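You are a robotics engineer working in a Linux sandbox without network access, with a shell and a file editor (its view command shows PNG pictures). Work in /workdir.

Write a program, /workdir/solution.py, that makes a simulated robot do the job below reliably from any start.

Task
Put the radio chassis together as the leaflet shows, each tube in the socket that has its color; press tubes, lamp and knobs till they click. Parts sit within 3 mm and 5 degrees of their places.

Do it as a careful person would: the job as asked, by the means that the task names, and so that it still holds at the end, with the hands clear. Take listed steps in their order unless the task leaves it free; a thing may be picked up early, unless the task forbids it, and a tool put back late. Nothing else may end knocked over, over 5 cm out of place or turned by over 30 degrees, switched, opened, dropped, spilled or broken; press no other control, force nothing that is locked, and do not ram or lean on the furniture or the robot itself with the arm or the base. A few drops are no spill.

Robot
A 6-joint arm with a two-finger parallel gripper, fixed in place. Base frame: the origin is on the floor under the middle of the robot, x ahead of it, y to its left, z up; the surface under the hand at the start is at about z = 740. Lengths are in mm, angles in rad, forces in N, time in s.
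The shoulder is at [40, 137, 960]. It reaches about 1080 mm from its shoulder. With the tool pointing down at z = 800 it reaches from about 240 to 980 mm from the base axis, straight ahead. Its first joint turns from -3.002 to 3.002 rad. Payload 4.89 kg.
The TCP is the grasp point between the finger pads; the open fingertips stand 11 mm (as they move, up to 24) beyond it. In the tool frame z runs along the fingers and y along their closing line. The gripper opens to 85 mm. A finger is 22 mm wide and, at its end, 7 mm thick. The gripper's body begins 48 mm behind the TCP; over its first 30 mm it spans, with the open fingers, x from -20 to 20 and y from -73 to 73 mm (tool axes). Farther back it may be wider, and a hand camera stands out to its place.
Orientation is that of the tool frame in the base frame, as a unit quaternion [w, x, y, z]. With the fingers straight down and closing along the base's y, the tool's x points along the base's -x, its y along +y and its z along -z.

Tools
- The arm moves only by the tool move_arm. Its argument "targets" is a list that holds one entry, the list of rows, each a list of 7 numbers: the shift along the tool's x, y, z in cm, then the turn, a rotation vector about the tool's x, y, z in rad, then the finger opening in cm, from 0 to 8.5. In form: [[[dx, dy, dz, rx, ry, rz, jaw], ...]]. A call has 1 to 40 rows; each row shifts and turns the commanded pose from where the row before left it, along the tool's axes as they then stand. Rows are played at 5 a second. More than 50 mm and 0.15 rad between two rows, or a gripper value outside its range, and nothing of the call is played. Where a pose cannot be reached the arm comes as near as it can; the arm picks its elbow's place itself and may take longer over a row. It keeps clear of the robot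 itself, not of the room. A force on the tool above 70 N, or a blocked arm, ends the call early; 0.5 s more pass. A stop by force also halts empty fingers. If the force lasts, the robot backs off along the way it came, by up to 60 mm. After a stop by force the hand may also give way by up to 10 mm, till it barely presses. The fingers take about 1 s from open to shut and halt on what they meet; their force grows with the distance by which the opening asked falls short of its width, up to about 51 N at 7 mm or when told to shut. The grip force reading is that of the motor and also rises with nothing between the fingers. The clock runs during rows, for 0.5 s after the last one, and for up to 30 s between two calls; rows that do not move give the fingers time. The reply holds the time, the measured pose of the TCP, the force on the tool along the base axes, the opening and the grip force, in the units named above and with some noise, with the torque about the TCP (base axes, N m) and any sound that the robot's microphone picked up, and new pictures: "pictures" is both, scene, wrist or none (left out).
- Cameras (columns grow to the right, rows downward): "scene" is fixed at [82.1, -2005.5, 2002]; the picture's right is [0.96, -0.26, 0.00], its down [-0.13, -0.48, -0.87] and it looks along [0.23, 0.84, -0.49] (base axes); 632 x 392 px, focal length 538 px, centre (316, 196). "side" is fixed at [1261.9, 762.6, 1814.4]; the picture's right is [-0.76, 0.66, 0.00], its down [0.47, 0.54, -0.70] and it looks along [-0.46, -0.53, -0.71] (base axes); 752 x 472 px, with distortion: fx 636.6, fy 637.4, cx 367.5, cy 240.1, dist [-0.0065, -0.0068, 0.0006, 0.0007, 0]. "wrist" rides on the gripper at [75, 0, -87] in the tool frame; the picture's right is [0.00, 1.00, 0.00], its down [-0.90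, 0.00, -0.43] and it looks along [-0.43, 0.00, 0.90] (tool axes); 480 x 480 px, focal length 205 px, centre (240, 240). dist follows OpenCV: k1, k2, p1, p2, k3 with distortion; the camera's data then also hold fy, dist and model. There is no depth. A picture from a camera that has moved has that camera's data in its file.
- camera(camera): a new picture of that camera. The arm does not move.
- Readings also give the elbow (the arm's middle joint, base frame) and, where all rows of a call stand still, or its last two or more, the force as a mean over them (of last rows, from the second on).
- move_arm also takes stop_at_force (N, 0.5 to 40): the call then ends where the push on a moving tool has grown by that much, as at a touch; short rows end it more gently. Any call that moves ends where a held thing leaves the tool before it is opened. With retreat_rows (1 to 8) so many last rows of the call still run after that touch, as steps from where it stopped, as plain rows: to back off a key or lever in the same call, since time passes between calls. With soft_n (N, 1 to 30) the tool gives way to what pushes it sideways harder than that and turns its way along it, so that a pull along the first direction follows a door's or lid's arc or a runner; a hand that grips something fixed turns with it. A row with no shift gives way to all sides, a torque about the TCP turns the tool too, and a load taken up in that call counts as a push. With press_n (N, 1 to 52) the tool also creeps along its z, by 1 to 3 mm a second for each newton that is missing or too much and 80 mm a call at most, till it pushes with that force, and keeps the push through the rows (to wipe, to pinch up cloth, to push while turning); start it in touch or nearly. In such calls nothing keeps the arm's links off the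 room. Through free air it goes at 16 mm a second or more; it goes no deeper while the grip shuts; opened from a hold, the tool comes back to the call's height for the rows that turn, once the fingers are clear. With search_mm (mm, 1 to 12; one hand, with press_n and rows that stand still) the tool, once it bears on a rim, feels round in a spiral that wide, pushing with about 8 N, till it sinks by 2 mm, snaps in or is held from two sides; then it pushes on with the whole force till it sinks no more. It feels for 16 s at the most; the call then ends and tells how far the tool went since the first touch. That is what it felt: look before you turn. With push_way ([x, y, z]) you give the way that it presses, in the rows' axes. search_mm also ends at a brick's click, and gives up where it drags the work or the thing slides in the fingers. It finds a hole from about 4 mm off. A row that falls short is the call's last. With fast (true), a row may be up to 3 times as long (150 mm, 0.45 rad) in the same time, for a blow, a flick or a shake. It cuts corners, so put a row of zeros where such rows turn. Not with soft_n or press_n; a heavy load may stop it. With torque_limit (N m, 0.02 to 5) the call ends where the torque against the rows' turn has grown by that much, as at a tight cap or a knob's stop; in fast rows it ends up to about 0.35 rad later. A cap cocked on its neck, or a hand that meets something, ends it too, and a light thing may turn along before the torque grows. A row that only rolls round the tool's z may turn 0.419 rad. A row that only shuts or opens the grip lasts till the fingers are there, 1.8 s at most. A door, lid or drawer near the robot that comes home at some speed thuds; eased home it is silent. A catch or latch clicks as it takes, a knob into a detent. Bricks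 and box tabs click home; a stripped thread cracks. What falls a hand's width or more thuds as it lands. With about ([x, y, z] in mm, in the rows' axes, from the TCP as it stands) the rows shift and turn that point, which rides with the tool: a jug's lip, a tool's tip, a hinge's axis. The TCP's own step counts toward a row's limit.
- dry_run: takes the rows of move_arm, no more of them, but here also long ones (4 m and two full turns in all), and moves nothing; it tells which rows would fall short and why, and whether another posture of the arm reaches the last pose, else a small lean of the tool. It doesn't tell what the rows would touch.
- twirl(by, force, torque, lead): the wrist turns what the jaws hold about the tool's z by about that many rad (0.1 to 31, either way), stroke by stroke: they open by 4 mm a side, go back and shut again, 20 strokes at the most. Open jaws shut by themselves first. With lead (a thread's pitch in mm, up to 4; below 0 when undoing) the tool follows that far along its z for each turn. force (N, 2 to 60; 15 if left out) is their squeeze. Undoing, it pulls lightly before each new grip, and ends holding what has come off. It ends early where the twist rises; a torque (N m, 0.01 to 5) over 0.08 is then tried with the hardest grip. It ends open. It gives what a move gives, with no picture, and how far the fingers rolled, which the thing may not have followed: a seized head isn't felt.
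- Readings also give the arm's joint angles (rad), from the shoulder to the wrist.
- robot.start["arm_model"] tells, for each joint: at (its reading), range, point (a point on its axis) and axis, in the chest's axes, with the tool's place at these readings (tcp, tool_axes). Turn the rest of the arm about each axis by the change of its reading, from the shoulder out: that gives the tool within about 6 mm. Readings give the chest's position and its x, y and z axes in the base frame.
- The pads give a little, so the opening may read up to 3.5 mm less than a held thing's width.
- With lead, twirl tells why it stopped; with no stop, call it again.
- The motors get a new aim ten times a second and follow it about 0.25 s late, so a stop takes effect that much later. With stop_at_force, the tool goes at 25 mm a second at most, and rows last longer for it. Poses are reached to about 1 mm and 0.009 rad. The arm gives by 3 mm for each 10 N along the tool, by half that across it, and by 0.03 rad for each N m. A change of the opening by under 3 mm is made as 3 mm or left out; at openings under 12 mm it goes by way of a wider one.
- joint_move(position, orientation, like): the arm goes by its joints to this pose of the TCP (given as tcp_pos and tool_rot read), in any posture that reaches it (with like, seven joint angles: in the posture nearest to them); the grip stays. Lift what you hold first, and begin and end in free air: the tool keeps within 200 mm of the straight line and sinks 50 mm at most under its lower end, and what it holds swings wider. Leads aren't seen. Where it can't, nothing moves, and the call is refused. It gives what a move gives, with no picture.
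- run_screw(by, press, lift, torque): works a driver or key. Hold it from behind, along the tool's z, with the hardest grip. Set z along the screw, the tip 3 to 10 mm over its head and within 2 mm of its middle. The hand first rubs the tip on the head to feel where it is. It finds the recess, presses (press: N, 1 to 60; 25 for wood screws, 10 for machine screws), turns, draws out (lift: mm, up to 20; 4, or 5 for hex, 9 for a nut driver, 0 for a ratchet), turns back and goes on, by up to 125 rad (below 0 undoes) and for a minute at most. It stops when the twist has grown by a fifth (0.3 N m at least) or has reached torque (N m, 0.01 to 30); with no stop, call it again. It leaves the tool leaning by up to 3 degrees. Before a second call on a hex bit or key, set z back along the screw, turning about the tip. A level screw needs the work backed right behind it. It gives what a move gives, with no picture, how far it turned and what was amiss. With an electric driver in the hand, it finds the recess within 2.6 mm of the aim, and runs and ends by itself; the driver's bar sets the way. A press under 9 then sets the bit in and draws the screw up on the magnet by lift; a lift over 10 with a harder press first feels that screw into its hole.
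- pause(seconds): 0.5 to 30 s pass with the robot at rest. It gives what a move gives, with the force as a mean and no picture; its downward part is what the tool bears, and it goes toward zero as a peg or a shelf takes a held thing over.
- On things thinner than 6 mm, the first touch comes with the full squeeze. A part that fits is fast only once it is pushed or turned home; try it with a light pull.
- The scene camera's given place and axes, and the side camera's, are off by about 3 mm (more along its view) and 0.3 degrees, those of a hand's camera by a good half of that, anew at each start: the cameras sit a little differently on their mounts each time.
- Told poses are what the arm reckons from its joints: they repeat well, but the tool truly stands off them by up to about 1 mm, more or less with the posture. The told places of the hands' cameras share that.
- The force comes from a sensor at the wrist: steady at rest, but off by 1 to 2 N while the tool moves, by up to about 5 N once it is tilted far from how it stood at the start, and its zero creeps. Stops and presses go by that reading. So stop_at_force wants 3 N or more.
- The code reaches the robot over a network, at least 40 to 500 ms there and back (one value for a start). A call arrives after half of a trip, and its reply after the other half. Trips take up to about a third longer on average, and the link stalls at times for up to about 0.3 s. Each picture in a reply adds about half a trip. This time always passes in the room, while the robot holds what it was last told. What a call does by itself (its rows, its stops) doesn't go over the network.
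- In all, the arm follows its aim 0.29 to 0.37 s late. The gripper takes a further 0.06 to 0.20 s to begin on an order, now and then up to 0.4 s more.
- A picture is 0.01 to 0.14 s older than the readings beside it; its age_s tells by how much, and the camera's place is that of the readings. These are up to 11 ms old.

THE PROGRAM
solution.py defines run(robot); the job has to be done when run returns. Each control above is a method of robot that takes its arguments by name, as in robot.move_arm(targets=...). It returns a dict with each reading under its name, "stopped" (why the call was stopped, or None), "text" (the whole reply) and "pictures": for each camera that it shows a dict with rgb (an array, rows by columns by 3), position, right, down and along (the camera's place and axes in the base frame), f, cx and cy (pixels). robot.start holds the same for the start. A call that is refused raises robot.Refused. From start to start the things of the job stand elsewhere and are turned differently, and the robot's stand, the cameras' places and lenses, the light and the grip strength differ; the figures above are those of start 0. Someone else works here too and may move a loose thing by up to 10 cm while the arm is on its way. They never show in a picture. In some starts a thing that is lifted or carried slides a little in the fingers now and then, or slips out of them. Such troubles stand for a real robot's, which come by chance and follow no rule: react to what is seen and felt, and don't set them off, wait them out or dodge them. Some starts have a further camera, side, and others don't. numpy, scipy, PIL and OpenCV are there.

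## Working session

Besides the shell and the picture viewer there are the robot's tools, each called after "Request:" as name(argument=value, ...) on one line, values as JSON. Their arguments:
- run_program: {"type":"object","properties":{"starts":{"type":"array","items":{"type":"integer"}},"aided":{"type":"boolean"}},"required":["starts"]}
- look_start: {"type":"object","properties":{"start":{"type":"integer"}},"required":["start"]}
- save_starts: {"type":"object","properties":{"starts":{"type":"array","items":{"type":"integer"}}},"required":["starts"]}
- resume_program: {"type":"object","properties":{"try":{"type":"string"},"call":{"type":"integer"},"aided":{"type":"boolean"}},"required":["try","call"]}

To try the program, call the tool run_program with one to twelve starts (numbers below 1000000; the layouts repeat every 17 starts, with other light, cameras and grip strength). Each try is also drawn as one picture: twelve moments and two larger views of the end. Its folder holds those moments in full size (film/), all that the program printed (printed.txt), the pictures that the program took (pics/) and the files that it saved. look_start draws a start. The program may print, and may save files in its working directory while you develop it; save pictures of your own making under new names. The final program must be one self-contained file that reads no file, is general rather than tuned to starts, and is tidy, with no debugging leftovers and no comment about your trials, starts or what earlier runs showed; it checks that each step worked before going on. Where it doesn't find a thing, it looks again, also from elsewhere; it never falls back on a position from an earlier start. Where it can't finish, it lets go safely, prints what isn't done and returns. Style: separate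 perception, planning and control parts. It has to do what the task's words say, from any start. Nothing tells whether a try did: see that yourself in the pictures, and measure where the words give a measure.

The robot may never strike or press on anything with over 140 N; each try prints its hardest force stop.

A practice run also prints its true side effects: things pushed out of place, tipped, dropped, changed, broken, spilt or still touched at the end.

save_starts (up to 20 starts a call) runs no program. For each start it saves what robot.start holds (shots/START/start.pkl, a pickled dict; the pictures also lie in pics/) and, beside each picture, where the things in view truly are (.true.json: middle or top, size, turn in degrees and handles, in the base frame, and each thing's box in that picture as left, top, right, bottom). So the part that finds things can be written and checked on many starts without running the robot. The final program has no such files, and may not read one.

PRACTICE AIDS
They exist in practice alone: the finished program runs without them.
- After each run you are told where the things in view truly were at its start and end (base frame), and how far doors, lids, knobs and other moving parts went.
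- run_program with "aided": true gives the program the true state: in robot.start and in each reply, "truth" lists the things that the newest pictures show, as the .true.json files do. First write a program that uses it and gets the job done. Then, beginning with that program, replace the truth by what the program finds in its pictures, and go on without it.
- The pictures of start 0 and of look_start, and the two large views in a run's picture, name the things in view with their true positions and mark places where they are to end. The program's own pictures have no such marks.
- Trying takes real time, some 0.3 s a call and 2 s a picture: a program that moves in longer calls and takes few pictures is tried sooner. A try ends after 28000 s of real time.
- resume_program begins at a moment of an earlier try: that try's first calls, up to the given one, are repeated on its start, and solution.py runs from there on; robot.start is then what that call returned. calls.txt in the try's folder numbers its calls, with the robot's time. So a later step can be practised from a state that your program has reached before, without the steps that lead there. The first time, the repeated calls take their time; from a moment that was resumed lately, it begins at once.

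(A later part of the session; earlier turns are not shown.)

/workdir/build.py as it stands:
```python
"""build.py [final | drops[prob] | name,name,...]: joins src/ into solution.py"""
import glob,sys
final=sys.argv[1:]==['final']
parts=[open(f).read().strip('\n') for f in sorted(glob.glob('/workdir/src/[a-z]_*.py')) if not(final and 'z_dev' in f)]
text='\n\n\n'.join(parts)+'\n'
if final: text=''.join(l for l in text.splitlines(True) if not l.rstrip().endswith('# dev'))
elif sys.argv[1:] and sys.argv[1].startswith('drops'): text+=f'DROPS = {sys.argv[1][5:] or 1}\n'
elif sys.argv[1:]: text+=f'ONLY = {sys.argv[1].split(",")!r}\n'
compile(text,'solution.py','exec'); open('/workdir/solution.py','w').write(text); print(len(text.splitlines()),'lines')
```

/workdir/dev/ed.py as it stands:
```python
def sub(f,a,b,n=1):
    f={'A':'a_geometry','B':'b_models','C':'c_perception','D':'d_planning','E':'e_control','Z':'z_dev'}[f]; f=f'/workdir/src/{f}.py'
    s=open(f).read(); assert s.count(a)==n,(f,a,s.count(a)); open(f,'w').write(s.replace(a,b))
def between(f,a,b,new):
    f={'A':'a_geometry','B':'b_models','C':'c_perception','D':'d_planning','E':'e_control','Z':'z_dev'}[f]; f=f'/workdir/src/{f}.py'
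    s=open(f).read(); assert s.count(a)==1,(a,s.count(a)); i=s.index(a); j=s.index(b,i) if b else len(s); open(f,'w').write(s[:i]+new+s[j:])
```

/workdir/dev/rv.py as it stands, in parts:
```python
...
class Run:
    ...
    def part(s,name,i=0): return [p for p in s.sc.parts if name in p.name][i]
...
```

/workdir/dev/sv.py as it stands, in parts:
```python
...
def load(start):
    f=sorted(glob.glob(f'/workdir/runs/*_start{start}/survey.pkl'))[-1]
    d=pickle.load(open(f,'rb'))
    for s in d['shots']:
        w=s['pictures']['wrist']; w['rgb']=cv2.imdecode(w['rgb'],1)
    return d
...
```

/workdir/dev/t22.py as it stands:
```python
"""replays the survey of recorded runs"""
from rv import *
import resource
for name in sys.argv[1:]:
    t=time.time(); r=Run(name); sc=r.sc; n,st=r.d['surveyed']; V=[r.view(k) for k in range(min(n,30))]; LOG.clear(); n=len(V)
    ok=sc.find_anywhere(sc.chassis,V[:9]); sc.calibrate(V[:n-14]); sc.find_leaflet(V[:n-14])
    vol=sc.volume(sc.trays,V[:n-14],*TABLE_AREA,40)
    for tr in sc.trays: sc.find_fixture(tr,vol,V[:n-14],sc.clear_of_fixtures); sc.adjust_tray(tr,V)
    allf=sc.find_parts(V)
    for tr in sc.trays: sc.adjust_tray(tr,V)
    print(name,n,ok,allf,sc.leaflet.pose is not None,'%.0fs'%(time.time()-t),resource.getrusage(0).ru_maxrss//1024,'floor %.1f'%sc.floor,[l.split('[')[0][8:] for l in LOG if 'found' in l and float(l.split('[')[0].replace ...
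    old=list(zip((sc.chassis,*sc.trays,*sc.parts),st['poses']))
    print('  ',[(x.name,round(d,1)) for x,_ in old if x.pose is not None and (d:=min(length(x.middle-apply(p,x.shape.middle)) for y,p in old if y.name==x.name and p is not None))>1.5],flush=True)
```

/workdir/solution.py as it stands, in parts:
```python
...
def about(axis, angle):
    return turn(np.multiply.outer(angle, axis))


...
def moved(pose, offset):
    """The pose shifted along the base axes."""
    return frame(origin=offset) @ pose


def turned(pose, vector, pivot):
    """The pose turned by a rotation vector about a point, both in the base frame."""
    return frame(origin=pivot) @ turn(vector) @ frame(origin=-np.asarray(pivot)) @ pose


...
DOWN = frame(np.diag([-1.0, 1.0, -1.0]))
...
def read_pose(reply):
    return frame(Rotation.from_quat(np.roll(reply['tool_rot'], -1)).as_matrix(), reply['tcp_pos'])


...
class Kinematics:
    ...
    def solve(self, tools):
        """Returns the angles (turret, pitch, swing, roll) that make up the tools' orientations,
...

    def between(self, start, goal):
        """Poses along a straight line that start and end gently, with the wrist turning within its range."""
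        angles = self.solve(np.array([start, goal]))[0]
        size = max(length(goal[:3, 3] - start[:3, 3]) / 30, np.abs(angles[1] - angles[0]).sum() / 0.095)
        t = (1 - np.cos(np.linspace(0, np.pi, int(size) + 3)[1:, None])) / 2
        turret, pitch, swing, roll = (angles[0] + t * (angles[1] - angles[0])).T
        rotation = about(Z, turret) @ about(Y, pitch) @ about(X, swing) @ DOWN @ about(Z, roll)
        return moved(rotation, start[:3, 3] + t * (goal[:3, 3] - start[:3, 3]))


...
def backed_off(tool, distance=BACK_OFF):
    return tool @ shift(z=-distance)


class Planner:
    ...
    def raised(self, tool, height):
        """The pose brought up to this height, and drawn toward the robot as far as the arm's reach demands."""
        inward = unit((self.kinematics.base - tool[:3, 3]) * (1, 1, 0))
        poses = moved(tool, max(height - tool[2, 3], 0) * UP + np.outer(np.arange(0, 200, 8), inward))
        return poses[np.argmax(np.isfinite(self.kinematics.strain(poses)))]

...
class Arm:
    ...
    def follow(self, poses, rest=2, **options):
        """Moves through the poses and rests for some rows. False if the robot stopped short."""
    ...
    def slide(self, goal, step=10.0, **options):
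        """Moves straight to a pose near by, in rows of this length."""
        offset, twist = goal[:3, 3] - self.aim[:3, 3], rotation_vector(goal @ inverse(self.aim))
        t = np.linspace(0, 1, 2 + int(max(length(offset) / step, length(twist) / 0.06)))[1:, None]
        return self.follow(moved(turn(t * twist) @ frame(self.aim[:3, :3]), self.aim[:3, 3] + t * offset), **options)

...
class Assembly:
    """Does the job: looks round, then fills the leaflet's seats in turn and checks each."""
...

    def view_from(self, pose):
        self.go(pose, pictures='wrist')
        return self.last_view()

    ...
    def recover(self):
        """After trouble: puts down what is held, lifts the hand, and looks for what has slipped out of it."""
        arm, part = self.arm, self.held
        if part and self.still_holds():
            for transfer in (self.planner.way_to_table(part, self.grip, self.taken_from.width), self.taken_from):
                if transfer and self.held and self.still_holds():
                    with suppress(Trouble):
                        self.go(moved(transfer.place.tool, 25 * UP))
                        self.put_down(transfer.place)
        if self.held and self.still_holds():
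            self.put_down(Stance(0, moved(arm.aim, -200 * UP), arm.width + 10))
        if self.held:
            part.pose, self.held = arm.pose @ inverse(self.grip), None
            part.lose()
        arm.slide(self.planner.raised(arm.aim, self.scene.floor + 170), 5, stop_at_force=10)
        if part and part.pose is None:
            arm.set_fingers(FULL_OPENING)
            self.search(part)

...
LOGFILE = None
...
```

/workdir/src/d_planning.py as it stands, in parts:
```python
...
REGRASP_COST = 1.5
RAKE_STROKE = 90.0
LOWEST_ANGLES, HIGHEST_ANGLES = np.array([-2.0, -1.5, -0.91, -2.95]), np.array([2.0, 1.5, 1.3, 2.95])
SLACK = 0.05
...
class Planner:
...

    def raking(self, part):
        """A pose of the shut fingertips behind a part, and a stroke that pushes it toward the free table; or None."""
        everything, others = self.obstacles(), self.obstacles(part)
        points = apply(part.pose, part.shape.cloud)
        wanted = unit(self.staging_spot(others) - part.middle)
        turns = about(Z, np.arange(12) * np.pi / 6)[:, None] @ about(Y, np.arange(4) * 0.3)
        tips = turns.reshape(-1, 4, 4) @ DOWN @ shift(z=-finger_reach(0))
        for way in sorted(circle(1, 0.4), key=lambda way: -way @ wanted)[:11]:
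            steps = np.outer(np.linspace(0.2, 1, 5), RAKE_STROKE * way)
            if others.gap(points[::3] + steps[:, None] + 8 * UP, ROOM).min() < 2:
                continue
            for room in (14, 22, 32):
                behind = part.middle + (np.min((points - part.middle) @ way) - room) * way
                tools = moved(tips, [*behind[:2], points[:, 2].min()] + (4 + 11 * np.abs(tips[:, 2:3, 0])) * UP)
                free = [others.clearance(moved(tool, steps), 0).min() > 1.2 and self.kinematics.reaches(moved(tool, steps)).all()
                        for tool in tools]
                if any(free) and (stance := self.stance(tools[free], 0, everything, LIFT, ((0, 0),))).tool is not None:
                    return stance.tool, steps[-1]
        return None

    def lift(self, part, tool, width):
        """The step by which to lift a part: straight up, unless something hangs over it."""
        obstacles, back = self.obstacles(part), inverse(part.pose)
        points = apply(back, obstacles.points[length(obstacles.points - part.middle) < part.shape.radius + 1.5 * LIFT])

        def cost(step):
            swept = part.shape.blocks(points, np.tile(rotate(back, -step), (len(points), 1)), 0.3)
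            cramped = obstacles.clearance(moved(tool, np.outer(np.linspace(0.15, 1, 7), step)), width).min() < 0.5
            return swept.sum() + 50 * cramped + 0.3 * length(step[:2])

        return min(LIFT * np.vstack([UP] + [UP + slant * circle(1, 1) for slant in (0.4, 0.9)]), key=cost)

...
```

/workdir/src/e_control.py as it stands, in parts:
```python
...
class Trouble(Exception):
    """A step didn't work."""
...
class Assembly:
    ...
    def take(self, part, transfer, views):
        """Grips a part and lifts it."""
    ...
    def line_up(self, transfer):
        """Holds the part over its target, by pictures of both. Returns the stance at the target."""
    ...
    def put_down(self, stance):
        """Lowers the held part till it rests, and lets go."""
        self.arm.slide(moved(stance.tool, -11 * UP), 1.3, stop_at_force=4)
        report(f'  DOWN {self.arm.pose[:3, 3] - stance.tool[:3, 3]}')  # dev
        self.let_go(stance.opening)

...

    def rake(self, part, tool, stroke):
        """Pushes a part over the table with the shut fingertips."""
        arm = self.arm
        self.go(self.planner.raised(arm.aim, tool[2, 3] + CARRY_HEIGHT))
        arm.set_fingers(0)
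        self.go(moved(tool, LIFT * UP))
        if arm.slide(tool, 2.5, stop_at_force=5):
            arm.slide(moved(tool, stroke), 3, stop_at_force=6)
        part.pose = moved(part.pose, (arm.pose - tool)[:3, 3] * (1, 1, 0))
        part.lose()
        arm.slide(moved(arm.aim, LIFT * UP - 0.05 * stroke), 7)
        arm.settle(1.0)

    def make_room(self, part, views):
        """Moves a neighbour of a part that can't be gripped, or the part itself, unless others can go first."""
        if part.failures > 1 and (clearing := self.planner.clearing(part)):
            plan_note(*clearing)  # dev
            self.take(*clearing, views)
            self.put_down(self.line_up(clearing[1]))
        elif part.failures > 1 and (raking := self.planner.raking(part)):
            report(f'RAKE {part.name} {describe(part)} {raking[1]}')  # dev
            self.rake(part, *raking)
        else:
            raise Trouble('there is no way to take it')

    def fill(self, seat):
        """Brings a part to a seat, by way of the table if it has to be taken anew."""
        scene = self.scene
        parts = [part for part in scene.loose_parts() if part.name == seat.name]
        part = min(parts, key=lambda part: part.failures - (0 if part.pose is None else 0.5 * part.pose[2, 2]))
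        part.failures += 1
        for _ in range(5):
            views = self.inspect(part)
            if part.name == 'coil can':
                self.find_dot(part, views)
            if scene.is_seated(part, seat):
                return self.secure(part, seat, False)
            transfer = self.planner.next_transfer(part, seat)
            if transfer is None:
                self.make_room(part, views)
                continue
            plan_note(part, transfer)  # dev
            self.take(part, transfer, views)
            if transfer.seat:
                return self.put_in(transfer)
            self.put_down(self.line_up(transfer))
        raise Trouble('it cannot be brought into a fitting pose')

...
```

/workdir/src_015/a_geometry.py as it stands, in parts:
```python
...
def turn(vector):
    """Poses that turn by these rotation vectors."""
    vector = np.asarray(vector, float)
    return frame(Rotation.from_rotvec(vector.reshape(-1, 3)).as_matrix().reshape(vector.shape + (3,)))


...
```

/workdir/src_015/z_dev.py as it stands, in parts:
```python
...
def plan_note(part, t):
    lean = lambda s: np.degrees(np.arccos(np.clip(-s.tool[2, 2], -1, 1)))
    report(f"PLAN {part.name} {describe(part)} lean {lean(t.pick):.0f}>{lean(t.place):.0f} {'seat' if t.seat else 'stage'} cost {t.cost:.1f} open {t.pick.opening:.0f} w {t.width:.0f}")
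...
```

```bash
cd /workdir/dev; python - <<'EOF'
from ed import *
between('D','    def raking(self, part):','    def lift(self','')
sub('D','RAKE_STROKE = 90.0\n','')
between('E','    def rake(self, part, tool, stroke):','    def fill(self','''    def make_room(self, part, views):
        """Moves a neighbour away from a part that can't be gripped, once the other seats have had their turn."""
        clearing = part.failures > 1 and self.planner.clearing(part)
        if not clearing:
            raise Trouble('there is no way to take it')
        plan_note(*clearing)  # dev
        self.take(*clearing, views)
        self.put_down(self.line_up(clearing[1]))

''')
EOF
awk '/view 432$/,0' ../runs/015_start324/log.txt | grep -v 'watch $' | cut -c1-330 | head -30; grep -h "out of reach\|short" ../runs/01[345]*/log.txt | sed 's/.*g[0-9.]* //' | cut -c1-200 | sort | uniq -c | sort -rn | head -20
```

```text
    view 432
  track speaker True 0.65 n712 foot [0.1 0.1 0.1] deg [-0.  -0.1 -0. ]
    #760 t3326 [ 618.5 -237.   761.2] e[ 0.8 -0.4 -0.6] r0.003 F[ 0.76 -1.59  1.13] w85.1 g0.0 stop_at_force 
    #761 t3328 [ 618.4 -237.1  761.5] e[ 0.7 -0.5 -0.3] r0.003 F[ 0.67 -1.68  1.83] w82.1 g47.4  
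    #762 t3330 [ 618.  -236.9  795.7] e[ 0.3 -0.3 -1.1] r0.004 F[ 0.8 -0.7 -1.1] w82.1 g47.1  
    #763 t3336 [ 612.9 -195.4  889.9] e[  3.9 -32.   91. ] r0.660 F[-0.4 -1.3 -0.2] w82.1 g46.9 pictures 
    #764 t3341 [ 606.6 -162.3  798.6] e[-2.4  1.1 -0.3] r0.060 F[-1.55 -0.64 -0.17] w82.1 g47.1 pictures 
    view 433
  held speaker 0.65 n85 foot [-0.3 -0.   0.1] deg [-0.   0.2  0. ]
    #765 t3348 [ 607.4 -163.2  785.4] e[-1.6  1.   8. ] r0.039 F[-1.26 -0.22  0.56] w82.1 g48.0 stop_at_force 
  DOWN [-1.58  1.02 -0.03]
    #766 t3350 [ 607.4 -163.2  785.4] e[-1.6  1.   8. ] r0.039 F[-1.27 -0.2   1.3 ] w85.1 g0.0  
    #767 t3351 [ 607.8 -148.5  793.8] e[ -1.2 -23.6  -5.6] r0.039 F[-1.3 -0.7  0.6] w85.1 g0.1 pictures out of reach, approached as far as the arm can: row 3 (row 3: the arm would meet the robot's body; short by 6.0 mm and 0.0 rad)
    #768 t3352 [ 607.8 -148.5  793.7] e[ -1.2  12.5 -73.3] r1.610 F[-1.4 -0.7  0.7] w85.1 g0.0 pictures out of reach, approached as far as the arm can: row 1 (row 1: the arm would meet the robot's body; short by 11.0 mm and 0.0 rad)
TROUBLE speaker: the arm stopped on its way
    #769 t3354 [ 607.8 -148.8  794.9] e[   0.    -0.3 -117.1] r0.000 F[-0.7 -0.9  0.9] w85.1 g0.0 stop_at_force out of reach, approached as far as the arm can: row 1 (row 1: the arm would meet the robot's body; short by 4.0 mm and 0.0 rad)
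    #770 t3355 [ 607.7 -148.8  794.9] e[ -1.3  12.2 -72.1] r1.610 F[-1.2 -0.7  0.9] w85.1 g0.0 pictures out of reach, approached as far as the arm can: row 1 (row 1: the arm would meet the robot's body; short by 11.0 mm and 0.0 rad)
TROUBLE speaker: the arm stopped on its way
    #771 t3356 [ 607.8 -148.8  794.9] e[   0.1    0.  -117.1] r0.000 F[-1.  -0.7  0.5] w85.1 g0.0 stop_at_force out of reach, approached as far as the arm can: row 1 (row 1: the arm would meet the robot's body; short by 5.0 mm and 0.0 rad)
    #772 t3357 [ 607.8 -148.8  794.9] e[ -4.8 305.5 -69.3] r1.886 F[-1.1 -0.5  0.9] w85.1 g0.1 pictures out of reach, approached as far as the arm can: row 1 (row 1: the arm would meet the robot's body; short by 11.0 mm and 0.0 rad)
TROUBLE dial plate: the arm stopped on its way
    #773 t3358 [ 607.8 -148.8  794.9] e[   0.     0.  -117.1] r0.000 F[-1.  -1.   0.7] w85.1 g0.0 stop_at_force out of reach, approached as far as the arm can: row 1 (row 1: the arm would meet the robot's body; short by 5.0 mm and 0.0 rad)
    #774 t3360 [ 607.8 -148.8  794.9] e[ -4.8 305.5 -69.3] r1.886 F[-0.9 -0.7  0.8] w85.1 g0.1 pictures out of reach, approached as far as the arm can: row 1 (row 1: the arm would meet the robot's body; short by 11.0 mm and 0.0 rad)
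TROUBLE dial plate: the arm stopped on its way
    #775 t3361 [ 607.8 -148.8  794.9] e[   0.     0.  -117.1] r0.000 F[-0.9 -0.8  0.6] w85.1 g0.0 stop_at_force out of reach, approached as far as the arm can: row 1 (row 1: the arm would meet the robot's body; short by 5.0 mm and 0.0 rad)
    #776 t3362 [ 607.8 -148.8  794.9] e[ -4.8 305.5 -69.3] r1.886 F[-0.9 -0.6  0.8] w85.1 g0.0 pictures out of reach, approached as far as the arm can: row 1 (row 1: the arm would meet the robot's body; short by 11.0 mm and 0.0 rad)
TROUBLE dial plate: the arm stopped on its way
    #777 t3363 [ 607.8 -148.8  794.9] e[   0.     0.  -117.1] r0.000 F[-0.9 -0.7  0.6] w85.1 g0.0 stop_at_force out of reach, approached as far as the arm can: row 1 (row 1: the arm would meet the robot's body; short by 5.0 mm and 0.0 rad)
    #778 t3364 [ 607.8 -148.8  794.9] e[ -4.8 305.5 -69.3] r1.886 F[-1.1 -0.9  0.8] w85.1 g0.1 pictures out of reach, approached as far as the arm can: row 1 (row 1: the arm would meet the robot's body; short by 11.0 mm and 0.0 rad)
TROUBLE dial plate: the arm stopped on its way
     18 pictures out of reach, approached as far as the arm can: row 1 (row 1: the arm would meet the robot's body; short by 11.0 mm and 0.0 rad)
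     17 stop_at_force out of reach, approached as far as the arm can: row 1 (row 1: the arm would meet the robot's body; short by 5.0 mm and 0.0 rad)
      1 stop_at_force out of reach, approached as far as the arm can: row 1 (row 1: the arm would meet the robot's body; short by 4.0 mm and 0.0 rad)
      1 pictures out of reach, approached as far as the arm can: row 3 (row 3: the arm would meet the robot's body; short by 6.0 mm and 0.0 rad)
```

```bash
cd /workdir; grep -n "rak\|RAKE" src/*.py; grep -n "make_room" src/*.py; python - <<'EOF'
import pickle
d=pickle.load(open('/workdir/runs/015_start324/views.pkl','rb'))
print(d['start'].keys()); print(d['start']['joint angles'] if 'joint angles' in d['start'] else None)
for k in (431,432,433): print(d['shots'][k]['joint angles'],d['shots'][k]['tool_rot'])
print(d['start']['arm_model']['range'])
EOF
```

```text
src/e_control.py:340:    def make_room(self, part, views):
src/e_control.py:363:                self.make_room(part, views)
dict_keys(['stopped', 'text', 't', 'tcp_pos', 'tool_rot', 'contact_force', 'moment', 'gripper_width', 'gripper_force', 'joint angles', 'elbow', 'chest position', 'chest axes', 'pictures', 'arm_model'])
[-1.136, 0.058, 0.0, 1.765, 1.824, 1.571, -1.138]
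[-0.56, 0.354, 0.0, 1.906, 2.389, 1.644, 0.504] [0.064, 0.508, 0.858, -0.039]
[-0.757, 0.625, 0.0, 1.637, 1.977, 1.299, -2.421] [-0.137, 0.712, -0.675, -0.139]
[-0.168, 0.761, 0.0, 2.002, 2.998, 2.564, -1.881] [0.351, 0.623, -0.614, 0.334]
[[-2.96706, 2.96706], [-1.65806, 1.95477], [0.0, 0.0], [0.03491, 2.86234], [-1.15192, 4.76475], [-2.96706, 2.96706], [-3.05433, 3.05433]]
```

```bash
cd /workdir/dev; python - <<'EOF'
from ed import *
sub('D','''    def between(self, start, goal):''','''    def upright(self, tool):
        """The pose with the wrist straightened, so that the fingers point down."""
        turret, _, _, roll = self.solve(tool)[0]
        return moved(about(Z, turret) @ DOWN @ about(Z, roll), tool[:3, 3])

    def between(self, start, goal):''')
sub('E','''        arm.slide(self.planner.raised(arm.aim, self.scene.floor + 170), 5, stop_at_force=10)
''','''        self.rise()
''')
sub('E','''    def view_from(self, pose):''','''    def rise(self):
        """Lifts the hand clear by feel; where that is stopped, with the wrist straightening on the way."""
        arm, kinematics, height = self.arm, self.planner.kinematics, self.scene.floor + 170
        if not arm.slide(self.planner.raised(arm.aim, height), 5, stop_at_force=10):
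            arm.follow(kinematics.between(arm.aim, self.planner.raised(kinematics.upright(arm.aim), height)), stop_at_force=10)

    def view_from(self, pose):''')
EOF
cd ..; python build.py; cat >> solution.py <<'EOF'
def run(robot):
    global LOGFILE
    import sys; LOGFILE = sys.stdout; job = Assembly(robot); arm = job.arm; K = job.planner.kinematics
    job.scene.floor = 900
    for q, p in (([0.351, 0.623, -0.614, 0.334], [606.6, -162.3, 950]), ([0.351, 0.623, -0.614, 0.334], [560, 100, 950])):
        goal = read_pose(dict(tool_rot=q, tcp_pos=p))
        arm.follow(K.between(arm.aim, goal)); print(K.solve(arm.aim)[0])
        for _ in range(4):
            if not arm.slide(turned(backed_off(arm.aim, 20), [0.1, 0, 0] * np.sign(K.solve(arm.aim)[0][2]), arm.aim[:3, 3])): break
        print('stuck?', K.solve(arm.aim)[0], arm.reply['joint angles'])
        job.rise(); print('after', K.solve(arm.aim)[0], arm.reply['joint angles'])
        arm.follow(K.between(arm.aim, read_pose(robot.start)))
EOF
```

```text
2095 lines
```

Request:
run_program(starts=[324])

```text
start 324: the program crashed; ended at 8 s after 1 calls; force stops 0; side effects: none; picture: runs/017_start324/film.png
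truly, at the start (base frame, mm): radio chassis middle [788.0, -166.0, 785.0], turned -95.0 degrees; tube shield middle [509.0, 223.0, 775.0], turned 50.0 degrees; coil can middle [706.0, -525.0, 776.0], turned 63.0 degrees; tube shield middle [507.0, 100.0, 775.0], turned 147.0 degrees; coil can middle [639.0, -607.0, 754.0], turned 26.0 degrees; filter capacitor middle [572.0, 122.0, 779.0], turned 107.0 degrees; radio speaker middle [686.0, -397.0, 788.0], turned -90.0 degrees; dial plate middle [610.0, -455.0, 760.0], turned -90.0 degrees; gold radio tube middle [763.0, 209.0, 755.0], turned -12.0 degrees; red radio tube middle [685.0, 213.0, 785.0], turned -90.0 degrees; green radio tube middle [685.0, 57.0, 779.0], turned -90.0 degrees; white radio tube middle [791.0, 103.0, 758.0], turned 139.0 degrees; black radio tube middle [615.0, 213.0, 791.0], turned -90.0 degrees; dial lamp middle [501.0, 12.0, 747.0], turned 180.0 degrees; small radio knob middle [495.0, -541.0, 752.0], turned 155.0 degrees; large tuning knob middle [538.0, -358.0, 755.0], turned -76.0 degrees
truly, at the end (base frame, mm): radio chassis middle [788.0, -166.0, 785.0], turned -95.0 degrees; tube shield middle [509.0, 223.0, 775.0], turned 50.0 degrees; coil can middle [706.0, -525.0, 776.0], turned 63.0 degrees; tube shield middle [507.0, 100.0, 775.0], turned 147.0 degrees; coil can middle [639.0, -607.0, 754.0], turned 26.0 degrees; filter capacitor middle [572.0, 122.0, 779.0], turned 107.0 degrees; radio speaker middle [686.0, -397.0, 788.0], turned -90.0 degrees; dial plate middle [610.0, -455.0, 760.0], turned -90.0 degrees; gold radio tube middle [763.0, 209.0, 755.0], turned -12.0 degrees; red radio tube middle [685.0, 213.0, 785.0], turned -90.0 degrees; green radio tube middle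 [685.0, 57.0, 779.0], turned -90.0 degrees; white radio tube middle [791.0, 103.0, 758.0], turned 139.0 degrees; black radio tube middle [615.0, 213.0, 791.0], turned -90.0 degrees; dial lamp middle [501.0, 12.0, 747.0], turned 180.0 degrees; small radio knob middle [495.0, -541.0, 752.0], turned 155.0 degrees; large tuning knob middle [538.0, -358.0, 755.0], turned -76.0 degrees
    #1 t8 [ 603.5 -166.1  951.3] e[-3.1 -3.8  1.3] r0.022 F[-1.14 -0.25  1.28] w85.1 g0.0  
[-0.17 -0.23 -0.99 -1.88]
Traceback (most recent call last):
  File "solution.py", line 2104, in run
    if not arm.slide(turned(backed_off(arm.aim, 20), [0.1, 0, 0] * np.sign(K.solve(arm.aim)[0][2]), arm.aim[:3, 3])): break
                                                     ~~~~~~~~~~~~^~~~~~~~~~~~~~~~~~~~~~~~~~~~~~~~~
TypeError: can't multiply sequence by non-int of type 'numpy.float64'
```

```bash
cd /workdir; sed -i 's/\[0.1, 0, 0\] \* np.sign/0.1 * X * np.sign/' solution.py
```

```text
(no output)
```

Request:
run_program(starts=[324], aided=true)

```text
start 324: the program ran to its end; ended at 55 s after 13 calls; force stops 0; side effects: none; picture: runs/018_start324/film.png
truly, at the start (base frame, mm): radio chassis middle [788.0, -166.0, 785.0], turned -95.0 degrees; tube shield middle [509.0, 223.0, 775.0], turned 50.0 degrees; coil can middle [706.0, -525.0, 776.0], turned 63.0 degrees; tube shield middle [507.0, 100.0, 775.0], turned 147.0 degrees; coil can middle [639.0, -607.0, 754.0], turned 26.0 degrees; filter capacitor middle [572.0, 122.0, 779.0], turned 107.0 degrees; radio speaker middle [686.0, -397.0, 788.0], turned -90.0 degrees; dial plate middle [610.0, -455.0, 760.0], turned -90.0 degrees; gold radio tube middle [763.0, 209.0, 755.0], turned -12.0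 degrees; red radio tube middle [685.0, 213.0, 785.0], turned -90.0 degrees; green radio tube middle [685.0, 57.0, 779.0], turned -90.0 degrees; white radio tube middle [791.0, 103.0, 758.0], turned 139.0 degrees; black radio tube middle [615.0, 213.0, 791.0], turned -90.0 degrees; dial lamp middle [501.0, 12.0, 747.0], turned 180.0 degrees; small radio knob middle [495.0, -541.0, 752.0], turned 155.0 degrees; large tuning knob middle [538.0, -358.0, 755.0], turned -76.0 degrees
truly, at the end (base frame, mm): radio chassis middle [788.0, -166.0, 785.0], turned -95.0 degrees; tube shield middle [509.0, 223.0, 775.0], turned 50.0 degrees; coil can middle [706.0, -525.0, 776.0], turned 63.0 degrees; tube shield middle [507.0, 100.0, 775.0], turned 147.0 degrees; coil can middle [639.0, -607.0, 754.0], turned 26.0 degrees; filter capacitor middle [572.0, 122.0, 779.0], turned 107.0 degrees; radio speaker middle [686.0, -397.0, 788.0], turned -90.0 degrees; dial plate middle [610.0, -455.0, 760.0], turned -90.0 degrees; gold radio tube middle [763.0, 209.0, 755.0], turned -12.0 degrees; red radio tube middle [685.0, 213.0, 785.0], turned -90.0 degrees; green radio tube middle [685.0, 57.0, 779.0], turned -90.0 degrees; white radio tube middle [791.0, 103.0, 758.0], turned 139.0 degrees; black radio tube middle [615.0, 213.0, 791.0], turned -90.0 degrees; dial lamp middle [501.0, 12.0, 747.0], turned 180.0 degrees; small radio knob middle [495.0, -541.0, 752.0], turned 155.0 degrees; large tuning knob middle [538.0, -358.0, 755.0], turned -76.0 degrees
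    #1 t8 [ 603.4 -166.3  951.4] e[-3.2 -4.   1.4] r0.024 F[-1.36  0.06  1.33] w85.1 g0.0  
[-0.17 -0.23 -0.99 -1.88]
    #2 t9 [ 603.4 -166.3  951.4] e[ -3.5 -21.9  -7.5] r0.118 F[-1.5  0.3  1.6] w85.1 g0.1  out of reach, approached as far as the arm can: row 1 (row 1: the arm would meet the robot's body; short by 7.0 mm and 0.035 rad)
stuck? [-0.18 -0.23 -0.98 -1.87] [-0.18, 0.414, 0.0, 1.984, 2.628, 2.55, -1.868]
    #3 t10 [ 603.  -166.3  958.2] e[  -0.4    0.  -111.8] r0.000 F[-0.5  0.1  0.8] w85.1 g0.0 stop_at_force out of reach, approached as far as the arm can: row 2 (row 2: the arm would meet the robot's body; short by 3.0 mm and 0.0 rad)
    #4 t17 [ 603.2 -165.8 1069.8] e[ 0.2  0.5 -0.2] r0.004 F[ 0.16 -0.26  0.11] w85.1 g0.0 stop_at_force 
after [-0.54 -0.    0.   -2.22] [-0.532, 0.157, 0.0, 1.587, 1.744, 1.574, -2.22]
    #5 t22 [ 394.  -400.3 1045.6] e[0.2 0.7 0.5] r0.004 F[0.29 0.26 0.31] w85.1 g0.1  
    #6 t30 [561.1 100.9 949.2] e[ 1.1  0.9 -0.8] r0.002 F[-0.95 -0.3   1.12] w85.1 g0.1  
[ 0.32  0.48 -0.93 -1.03]
    #7 t32 [561.4 118.6 958.4] e[ 1.1  0.7 -0.5] r0.003 F[-0.85  0.28  1.43] w85.1 g0.0  
    #8 t33 [562.  137.5 965.8] e[ 1.4  0.9 -0.1] r0.002 F[-1.13  0.15  1.43] w85.1 g0.0  
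    #9 t35 [562.  156.4 971.1] e[1.1 0.4 0.1] r0.004 F[-0.63  0.71  1.85] w85.1 g0.1  
    #10 t37 [562.5 176.2 973.8] e[ 1.3  0.5 -0.4] r0.006 F[-0.55  0.21  2.21] w85.1 g0.0  
stuck? [ 0.48  1.25 -1.05 -0.31] [0.482, 0.67, 0.0, 1.396, 0.817, 2.625, -0.312]
    #11 t42 [ 563.   177.2 1069.6] e[ 1.8  1.5 -0.4] r0.006 F[-0.31  0.28  1.78] w85.1 g0.1 stop_at_force 
after [ 0.48  1.25 -1.05 -0.31] [0.482, 0.585, 0.0, 1.278, 0.613, 2.623, -0.312]
    #12 t48 [ 470.2 -136.8 1056.6] e[ 76.4 264.2  11.5] r0.872 F[-0.3  0.5  2.6] w85.1 g0.0  
    #13 t54 [ 393.7 -398.2 1045.4] e[-0.1  2.8  0.3] r0.007 F[ 0.59 -0.16  0.52] w85.1 g0.1
```

```bash
cd /workdir; python build.py drops0.7; rm -rf src_019; cp -r src src_019
```

```text
2096 lines
```

Request:
run_program(starts=[413,417,419,424], aided=true)

```text
start 413: the program ran to its end; ended at 2827 s after 648 calls; force stops 0; side effects: none; picture: runs/019_start413/film.png
truly, at the start (base frame, mm): radio chassis middle [947.0, -60.0, 785.0], turned -94.0 degrees; tube shield middle [700.0, 270.0, 775.0], turned 12.0 degrees; coil can middle [752.0, -520.0, 754.0], turned 32.0 degrees; tube shield middle [680.0, 133.0, 775.0], turned -160.0 degrees; coil can middle [832.0, -445.0, 776.0], turned -90.0 degrees; filter capacitor middle [897.0, 259.0, 773.0], turned 145.0 degrees; radio speaker middle [836.0, -297.0, 788.0], turned -90.0 degrees; dial plate middle [760.0, -355.0, 760.0], turned -90.0 degrees; gold radio tube middle [765.0, 235.0, 785.0], turned -90.0 degrees; red radio tube middle [834.0, 313.0, 785.0], turned -90.0 degrees; green radio tube middle [895.0, 200.0, 753.0], turned -177.0 degrees; white radio tube middle [835.0, 235.0, 789.0], turned -90.0 degrees; black radio tube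 middle [892.0, 326.0, 762.0], turned 19.0 degrees; dial lamp middle [821.0, 367.0, 747.0], turned 93.0 degrees; small radio knob middle [701.0, -356.0, 755.0], turned 92.0 degrees; large tuning knob middle [661.0, -294.0, 755.0], turned -145.0 degrees
truly, at the end (base frame, mm): radio chassis middle [947.0, -60.0, 785.0], turned -94.0 degrees; tube shield middle [952.0, -63.0, 809.0], turned 61.0 degrees; coil can middle [954.0, -2.0, 810.0], turned 86.0 degrees; tube shield middle [678.0, 23.0, 760.0], turned 160.0 degrees; coil can middle [947.0, -122.0, 810.0], turned 87.0 degrees; filter capacitor middle [1013.0, -14.0, 813.0], turned -173.0 degrees; radio speaker middle [896.0, 41.0, 821.0], turned -94.0 degrees; dial plate middle [886.0, -103.0, 816.0], turned -94.0 degrees; gold radio tube middle [959.0, 57.0, 821.0], turned -118.0 degrees; red radio tube middle [951.0, -63.0, 821.0], turned 96.0 degrees; green radio tube middle [944.0, -182.0, 815.0], turned -179.0 degrees; white radio tube middle [1017.0, 54.0, 825.0], turned -91.0 degrees; black radio tube middle [1066.0, -26.0, 759.0], turned -5.0 degrees; small radio knob middle [886.0, -32.0, 829.0], turned 70.0 degrees; large tuning knob middle [881.0, -110.0, 829.0], turned 73.0 degrees; small radio knob middle [877.0, -172.0, 829.0], turned -60.0 degrees
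capacitor: practice drop
coil can: practice drop
coil can: its dot is not to be seen
black tube: practice drop
black tube: there is no way to take it
white tube: practice drop
green tube: practice drop
red tube: practice drop
red tube: the lift was stopped
black tube: there is no way to take it
black tube: there is no way to take it
shield: practice drop
shield: practice drop
shield: the fingers met something
shield: the fingers met something
shield: the fingers did not meet it rightly
lamp: the fingers met something
small knob: practice drop
large knob: practice drop
small knob: practice drop
not done: ['black tube', 'shield']
calls 648 views 254 t 2827 cpu 230 mem 549

start 417: the program ran to its end; ended at 3069 s after 736 calls; force stops 0; side effects: none; picture: runs/019_start417/film.png
truly, at the start (base frame, mm): radio chassis middle [939.0, -58.0, 785.0], turned -87.0 degrees; tube shield middle [688.0, 347.0, 775.0], turned 157.0 degrees; coil can middle [832.0, -383.0, 776.0], turned -90.0 degrees; tube shield middle [690.0, 160.0, 775.0], turned -90.0 degrees; coil can middle [832.0, -445.0, 776.0], turned -90.0 degrees; filter capacitor middle [801.0, 179.0, 779.0], turned -147.0 degrees; radio speaker middle [836.0, -297.0, 788.0], turned -90.0 degrees; dial plate middle [760.0, -355.0, 760.0], turned -90.0 degrees; gold radio tube middle [898.0, 315.0, 755.0], turned 18.0 degrees; red radio tube middle [941.0, 132.0, 755.0], turned 144.0 degrees; green radio tube middle [924.0, 202.0, 753.0], turned 126.0 degrees; white radio tube middle [835.0, 235.0, 789.0], turned -90.0 degrees; black radio tube middle [765.0, 313.0, 791.0], turned -90.0 degrees; dial lamp middle [669.0, 212.0, 753.0], turned 46.0 degrees; small radio knob middle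 [656.0, -465.0, 755.0], turned -7.0 degrees; large tuning knob middle [646.0, -346.0, 753.0], turned -103.0 degrees
truly, at the end (base frame, mm): radio chassis middle [939.0, -58.0, 785.0], turned -87.0 degrees; tube shield middle [936.0, 60.0, 809.0], turned -96.0 degrees; coil can middle [946.0, -120.0, 810.0], turned 3.0 degrees; tube shield middle [943.0, -60.0, 809.0], turned 140.0 degrees; coil can middle [940.0, 0.0, 810.0], turned 91.0 degrees; filter capacitor middle [998.0, -5.0, 813.0], turned 112.0 degrees; radio speaker middle [876.0, 36.0, 822.0], turned -87.0 degrees; dial plate middle [793.0, -208.0, 747.0], turned -112.0 degrees; gold radio tube middle [937.0, 60.0, 821.0], turned -174.0 degrees; red radio tube middle [943.0, -60.0, 821.0], turned 51.0 degrees; green radio tube middle [950.0, -180.0, 815.0], turned -3.0 degrees; white radio tube middle [995.0, 63.0, 825.0], turned -126.0 degrees; black radio tube middle [989.0, 28.0, 799.0], turned -90.0 degrees; dial lamp middle [884.0, -73.0, 795.0], turned 133.0 degrees; small radio knob middle [883.0, -178.0, 829.0], turned -107.0 degrees; large tuning knob middle [879.0, -116.0, 829.0], turned -92.0 degrees
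capacitor: practice drop
coil can: practice drop
coil can: practice drop
black tube: practice drop
black tube: there is no way to take it
green tube: practice drop
coil can: there is no free way
red tube: practice drop
gold tube: practice drop
black tube: there is no way to take it
black tube: there is no way to take it
shield: practice drop
lamp: practice drop
speaker: practice drop
dial plate: practice drop
dial plate: the fingers did not meet it rightly
dial plate: the fingers did not meet it rightly
dial plate: the fingers did not meet it rightly
small knob: practice drop
large knob: practice drop
not done: ['black tube', 'dial plate']
calls 736 views 276 t 3069 cpu 296 mem 542

start 419: the program ran to its end; ended at 2519 s after 637 calls; force stops 0; side effects: none; picture: runs/019_start419/film.png
truly, at the start (base frame, mm): radio chassis middle [799.0, -212.0, 785.0], turned -86.0 degrees; tube shield middle [517.0, 167.0, 775.0], turned 89.0 degrees; coil can middle [629.0, -677.0, 754.0], turned -139.0 degrees; tube shield middle [510.0, 21.0, 775.0], turned 75.0 degrees; coil can middle [682.0, -595.0, 776.0], turned -90.0 degrees; filter capacitor middle [580.0, -21.0, 779.0], turned -133.0 degrees; radio speaker middle [574.0, -316.0, 757.0], turned 4.0 degrees; dial plate middle [610.0, -505.0, 760.0], turned -90.0 degrees; gold radio tube middle [615.0, 85.0, 785.0], turned -90.0 degrees; red radio tube middle [749.0, 57.0, 754.0], turned 67.0 degrees; green radio tube middle [745.0, 168.0, 753.0], turned -136.0 degrees; white radio tube middle [685.0, 85.0, 789.0], turned -90.0 degrees; black radio tube middle [615.0, 163.0, 791.0], turned -90.0 degrees; dial lamp middle [509.0, 102.0, 753.0], turned -32.0 degrees; small radio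 knob middle [500.0, -608.0, 754.0], turned -43.0 degrees; large tuning knob middle [521.0, -435.0, 755.0], turned -99.0 degrees
truly, at the end (base frame, mm): radio chassis middle [799.0, -212.0, 785.0], turned -86.0 degrees; tube shield middle [795.0, -94.0, 809.0], turned 61.0 degrees; coil can middle [799.0, -154.0, 810.0], turned -176.0 degrees; tube shield middle [804.0, -214.0, 809.0], turned 100.0 degrees; coil can middle [807.0, -274.0, 810.0], turned 93.0 degrees; filter capacitor middle [857.0, -158.0, 813.0], turned -134.0 degrees; radio speaker middle [735.0, -118.0, 821.0], turned -86.0 degrees; dial plate middle [744.0, -261.0, 816.0], turned -86.0 degrees; red radio tube middle [803.0, -214.0, 821.0], turned 33.0 degrees; green radio tube middle [811.0, -334.0, 815.0], turned -120.0 degrees; white radio tube middle [853.0, -90.0, 825.0], turned -123.0 degrees; black radio tube middle [862.0, -226.0, 827.0], turned -6.0 degrees; dial lamp middle [744.0, -228.0, 795.0], turned -147.0 degrees; small radio knob middle [734.0, -192.0, 829.0], turned 19.0 degrees; large tuning knob middle [740.0, -270.0, 829.0], turned -73.0 degrees; small radio knob middle [744.0, -332.0, 829.0], turned -140.0 degrees
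capacitor: practice drop
coil can: practice drop
coil can: practice drop
black tube: practice drop
white tube: practice drop
red tube: practice drop
shield: practice drop
speaker: practice drop
small knob: practice drop
not done: []
calls 637 views 268 t 2519 cpu 239 mem 542

start 424: the program ran to its end; ended at 2604 s after 654 calls; force stops 0; side effects: none; picture: runs/019_start424/film.png
truly, at the start (base frame, mm): radio chassis middle [951.0, -123.0, 785.0], turned -90.0 degrees; tube shield middle [654.0, 276.0, 775.0], turned 85.0 degrees; coil can middle [832.0, -433.0, 776.0], turned -90.0 degrees; tube shield middle [669.0, 144.0, 775.0], turned -91.0 degrees; coil can middle [857.0, -510.0, 776.0], turned -25.0 degrees; filter capacitor middle [758.0, 113.0, 779.0], turned -91.0 degrees; radio speaker middle [836.0, -347.0, 788.0], turned -90.0 degrees; dial plate middle [760.0, -405.0, 760.0], turned -90.0 degrees; gold radio tube middle [713.0, 219.0, 760.0], turned 11.0 degrees; red radio tube middle [933.0, 93.0, 755.0], turned 126.0 degrees; green radio tube middle [828.0, 112.0, 779.0], turned -91.0 degrees; white radio tube middle [829.0, 190.0, 789.0], turned -91.0 degrees; black radio tube middle [795.0, 269.0, 791.0], turned 76.0 degrees; dial lamp middle [697.0, 63.0, 747.0], turned 141.0 degrees; small radio knob middle [648.0, -457.0, 753.0], turned 57.0 degrees; large tuning knob middle [695.0, -405.0, 755.0], turned 89.0 degrees
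truly, at the end (base frame, mm): radio chassis middle [951.0, -123.0, 785.0], turned -90.0 degrees; tube shield middle [954.0, -5.0, 809.0], turned -72.0 degrees; coil can middle [956.0, -185.0, 810.0], turned 1.0 degrees; tube shield middle [956.0, -125.0, 809.0], turned -58.0 degrees; coil can middle [955.0, -64.0, 810.0], turned -89.0 degrees; filter capacitor middle [1012.0, -73.0, 813.0], turned -88.0 degrees; radio speaker middle [893.0, -25.0, 822.0], turned -90.0 degrees; dial plate middle [894.0, -170.0, 816.0], turned -89.0 degrees; gold radio tube middle [954.0, -5.0, 821.0], turned 120.0 degrees; red radio tube middle [955.0, -125.0, 821.0], turned -68.0 degrees; green radio tube middle [956.0, -245.0, 815.0], turned 153.0 degrees; white radio tube middle [1012.0, -5.0, 825.0], turned -85.0 degrees; black radio tube middle [1013.0, -141.0, 827.0], turned -123.0 degrees; dial lamp middle [895.0, -136.0, 795.0], turned 153.0 degrees; small radio knob middle [888.0, -100.0, 829.0], turned 13.0 degrees; large tuning knob middle [889.0, -178.0, 829.0], turned 113.0 degrees
coil can: practice drop
coil can: practice drop
black tube: practice drop
white tube: practice drop
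green tube: practice drop
red tube: practice drop
shield: practice drop
shield: practice drop
lamp: practice drop
speaker: practice drop
small knob: practice drop
not done: []
calls 654 views 298 t 2604 cpu 277 mem 543
```

```bash
cd /workdir/dev; cat dl.py; python dl.py 019 | cut -c1-220 | head -150
```

```text
"""dl.py prefix: drop log"""
import sys,glob,re
for d in sorted(glob.glob(f'/workdir/runs/{sys.argv[1]}*')):
    print('==',d[-12:]); out=''; on=False; view=None
    for l in open(d+'/log.txt'):
        t=re.sub(r'\s+',' ',l.strip())
        if t.startswith('view '): view=t.split()[1]
        if t.startswith('SURVEYED'): on=True
        if not on: continue
        if t.startswith('DROP'): out+='\n'+re.sub(r' at | chassis frame ',' ',t[5:]).replace('.','')+f' v{view}:'
        elif 'left the tool' in t: out+='\n REAL SLIP'
        elif t.startswith('found'):
            m=re.search(r'found (.*?) (\d\.\d+) (?:\[ ?(\S+) (\S+) (\S+) ?\] tilt (\S+))?',t); out+=f" <{m[1][:5]} {m[2]} "+(' '.join(str(round(float(x))) for x in m.groups()[2:])+f' v{view}' if m[3] else 'none')+'>'
        elif t.startswith('TROUBLE') and 'practice' not in t: out+=' !!'+t[8:13]+t[t.index(':'):][:28]+f' v{view}'
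        elif t.startswith('DISPL'): out+=' '+t
        elif t.startswith('PLAN') and 'stage' in t: out+=' S'+t.split()[-1]
        elif t.startswith('SEATED'): out+=' OK'
    print(out[:int(sys.argv[2]) if sys.argv[2:] else 9999])
== 019_start413

capacitor 4/18 [-63 295 163] v32: <capac 0.79 975 245 751 90 v37> S21 OK
coil can 15/20 [ 1 -59 156] v49: <coil  0.67 909 -187 796 99 v54> S28 OK !!coil : its dot is not to be seen v68 S28 OK S38
black tube 29/34 [ 54 -14 176] v87: <black 0.80 1065 -26 758 83 v92> !!black: there is no way to take it v94
white tube 15/17 [ 61 119 124] v97: OK
green tube 29/32 [ -4 -134 128] v105: <green 0.76 888 -304 753 91 v110> S66 OK
red tube 22/25 [ 3 -1 134] v122: <red t 0.80 979 -97 796 94 v127> S25 S29
 REAL SLIP !!red t: the lift was stopped v139 <red t 0.87 757 -67 754 89 v144> OK !!black: there is no way to take it v151 !!black: there is no way to take it v153 S29 OK
shield 13/38 [-202 241 169] v165: <shiel 0.74 678 328 766 89 v170> OK
shield 12/15 [ -4 120 190] v178: <shiel 0.53 1115 102 791 134 v183> S40 !!shiel: the fingers met something v186 S40 !!shiel: the fingers met something v189 S40 !!shiel: the fingers did not meet i v192 !!lamp:: the finger
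small knob 5/13 [ -79 -283 134] v214: <small 1.08 841 -396 755 1 v219> OK
large knob 23/25 [-62 -53 133] v227: <large 1.06 864 -126 828 1 v232> OK
small knob 6/20 [-202 -260 134] v240: <small 1.06 706 -347 755 1 v245> OK
== 019_start417

capacitor 9/18 [ 5 109 165] v32: DISPLACED red tube <capac 0.82 892 152 754 95 v37> <red t 0.93 969 129 754 88 v37> S21 OK
coil can 21/30 [ -7 -78 157] v49: <coil  0.92 911 -171 809 180 v54> OK
coil can 9/24 [ -80 -219 172] v62: <coil  0.94 904 -429 753 89 v67> S28 S28 OK
black tube 16/24 [ 44 14 184] v84: <black 0.83 989 28 799 91 v89> !!black: there is no way to take it v91 OK S26
green tube 29/35 [ -10 -120 159] v103: DISPLACED coil can <green 0.80 900 -252 754 92 v108> <coil  0.84 940 -21 803 93 v108> !!coil : there is no free way v111 OK S26 OK S29
red tube 9/32 [-145 4 160] v133: <red t 0.87 734 -31 754 87 v138> OK
gold tube 30/43 [-10 149 169] v146: <gold  0.86 867 107 754 87 v151> S78 OK !!black: there is no way to take it v162 !!black: there is no way to take it v164 OK
shield 15/18 [ -2 124 189] v172: <shiel 0.73 889 124 761 91 v177> S40 OK S30
lamp 29/49 [-105 -11 135] v193: <lamp 0.93 795 -74 746 90 v198> OK
speaker 7/19 [-109 -125 199] v206: <speak 0.99 898 -301 757 127 v211> S82 S82 OK
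dial plate 11/17 [-69 -64 130] v227: <dial  1.03 789 -203 747 3 v232> !!dial : the fingers did not meet i v235 !!dial : the fingers did not meet i v238 !!dial : the fingers did not meet i v241
small knob 14/32 [-205 -271 136] v244: <small 0.98 724 -444 758 92 v249> OK
large knob 10/23 [-200 -170 135] v257: <large 1.11 701 -301 755 0 v262> OK OK
== 019_start419

capacitor 18/19 [ 63 52 125] v32: <capac 0.79 858 -158 816 1 v37> OK
coil can 14/26 [ -40 -153 158] v42: <coil  0.91 779 -402 754 88 v47> S28 OK S28
coil can 22/44 [-91 43 163] v68: <coil  0.90 679 -263 770 179 v73> S28 OK
black tube 20/24 [ 62 -16 168] v90: <black 0.77 781 -189 800 94 v95> S38 OK
white tube 9/17 [ 30 158 165] v107: <white 0.55 none> <white 0.84 1037 156 758 90 v138> S35 OK DISPLACED coil can <red t 0.77 761 78 756 88 v155> <coil  0.81 815 -141 802 89 v155> OK S28 OK
red tube 22/41 [-13 104 183] v175: <red t 0.80 804 23 755 88 v180> OK OK
shield 16/18 [ 4 1 192] v193: <shiel 0.70 763 -237 804 90 v198> S40 OK OK S14 OK S82
speaker 29/30 [-73 101 180] v229: <speak 0.84 736 -118 822 3 v234> OK OK OK OK
small knob 11/38 [-283 -299 136] v254: <small 0.82 551 -645 753 88 v259> OK
== 019_start424
 OK
coil can 9/29 [ -93 -248 158] v37: <coil  0.84 841 -420 774 179 v42> OK
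coil can 23/24 [ 1 61 116] v50: <coil  0.89 955 -46 803 87 v55> S60 OK
black tube 16/36 [-51 199 183] v69: DISPLACED red tube <black 0.55 none> <red t 0.79 1000 86 754 87 v74> <black 0.80 976 306 758 91 v100> S38 OK
white tube 8/17 [ -3 188 165] v112: <white 0.88 903 154 757 90 v117> S35 OK
green tube 16/42 [-77 114 167] v129: <green 0.77 851 38 772 0 v134> OK
red tube 23/46 [ 11 102 175] v142: <red t 0.90 1081 58 754 88 v147> OK OK
shield 9/38 [-249 244 164] v160: DISPLACED lamp <shiel 0.72 753 -8 759 90 v165> <lamp 0.55 none> OK
shield 18/38 [-159 274 174] v173: <shiel 0.45 none> <shiel 0.74 647 -46 758 90 v204> OK <lamp 0.91 838 -92 747 90 v214>
lamp 29/39 [-63 -24 140] v217: <lamp 0.93 884 -125 794 0 v222> OK
speaker 5/18 [-120 -174 200] v230: <speak 0.88 837 -347 786 3 v235> OK OK
small knob 24/26 [ -62 -114 134] v248: <small 0.55 none> <small 0.93 640 -309 751 87 v279> OK OK OK
```

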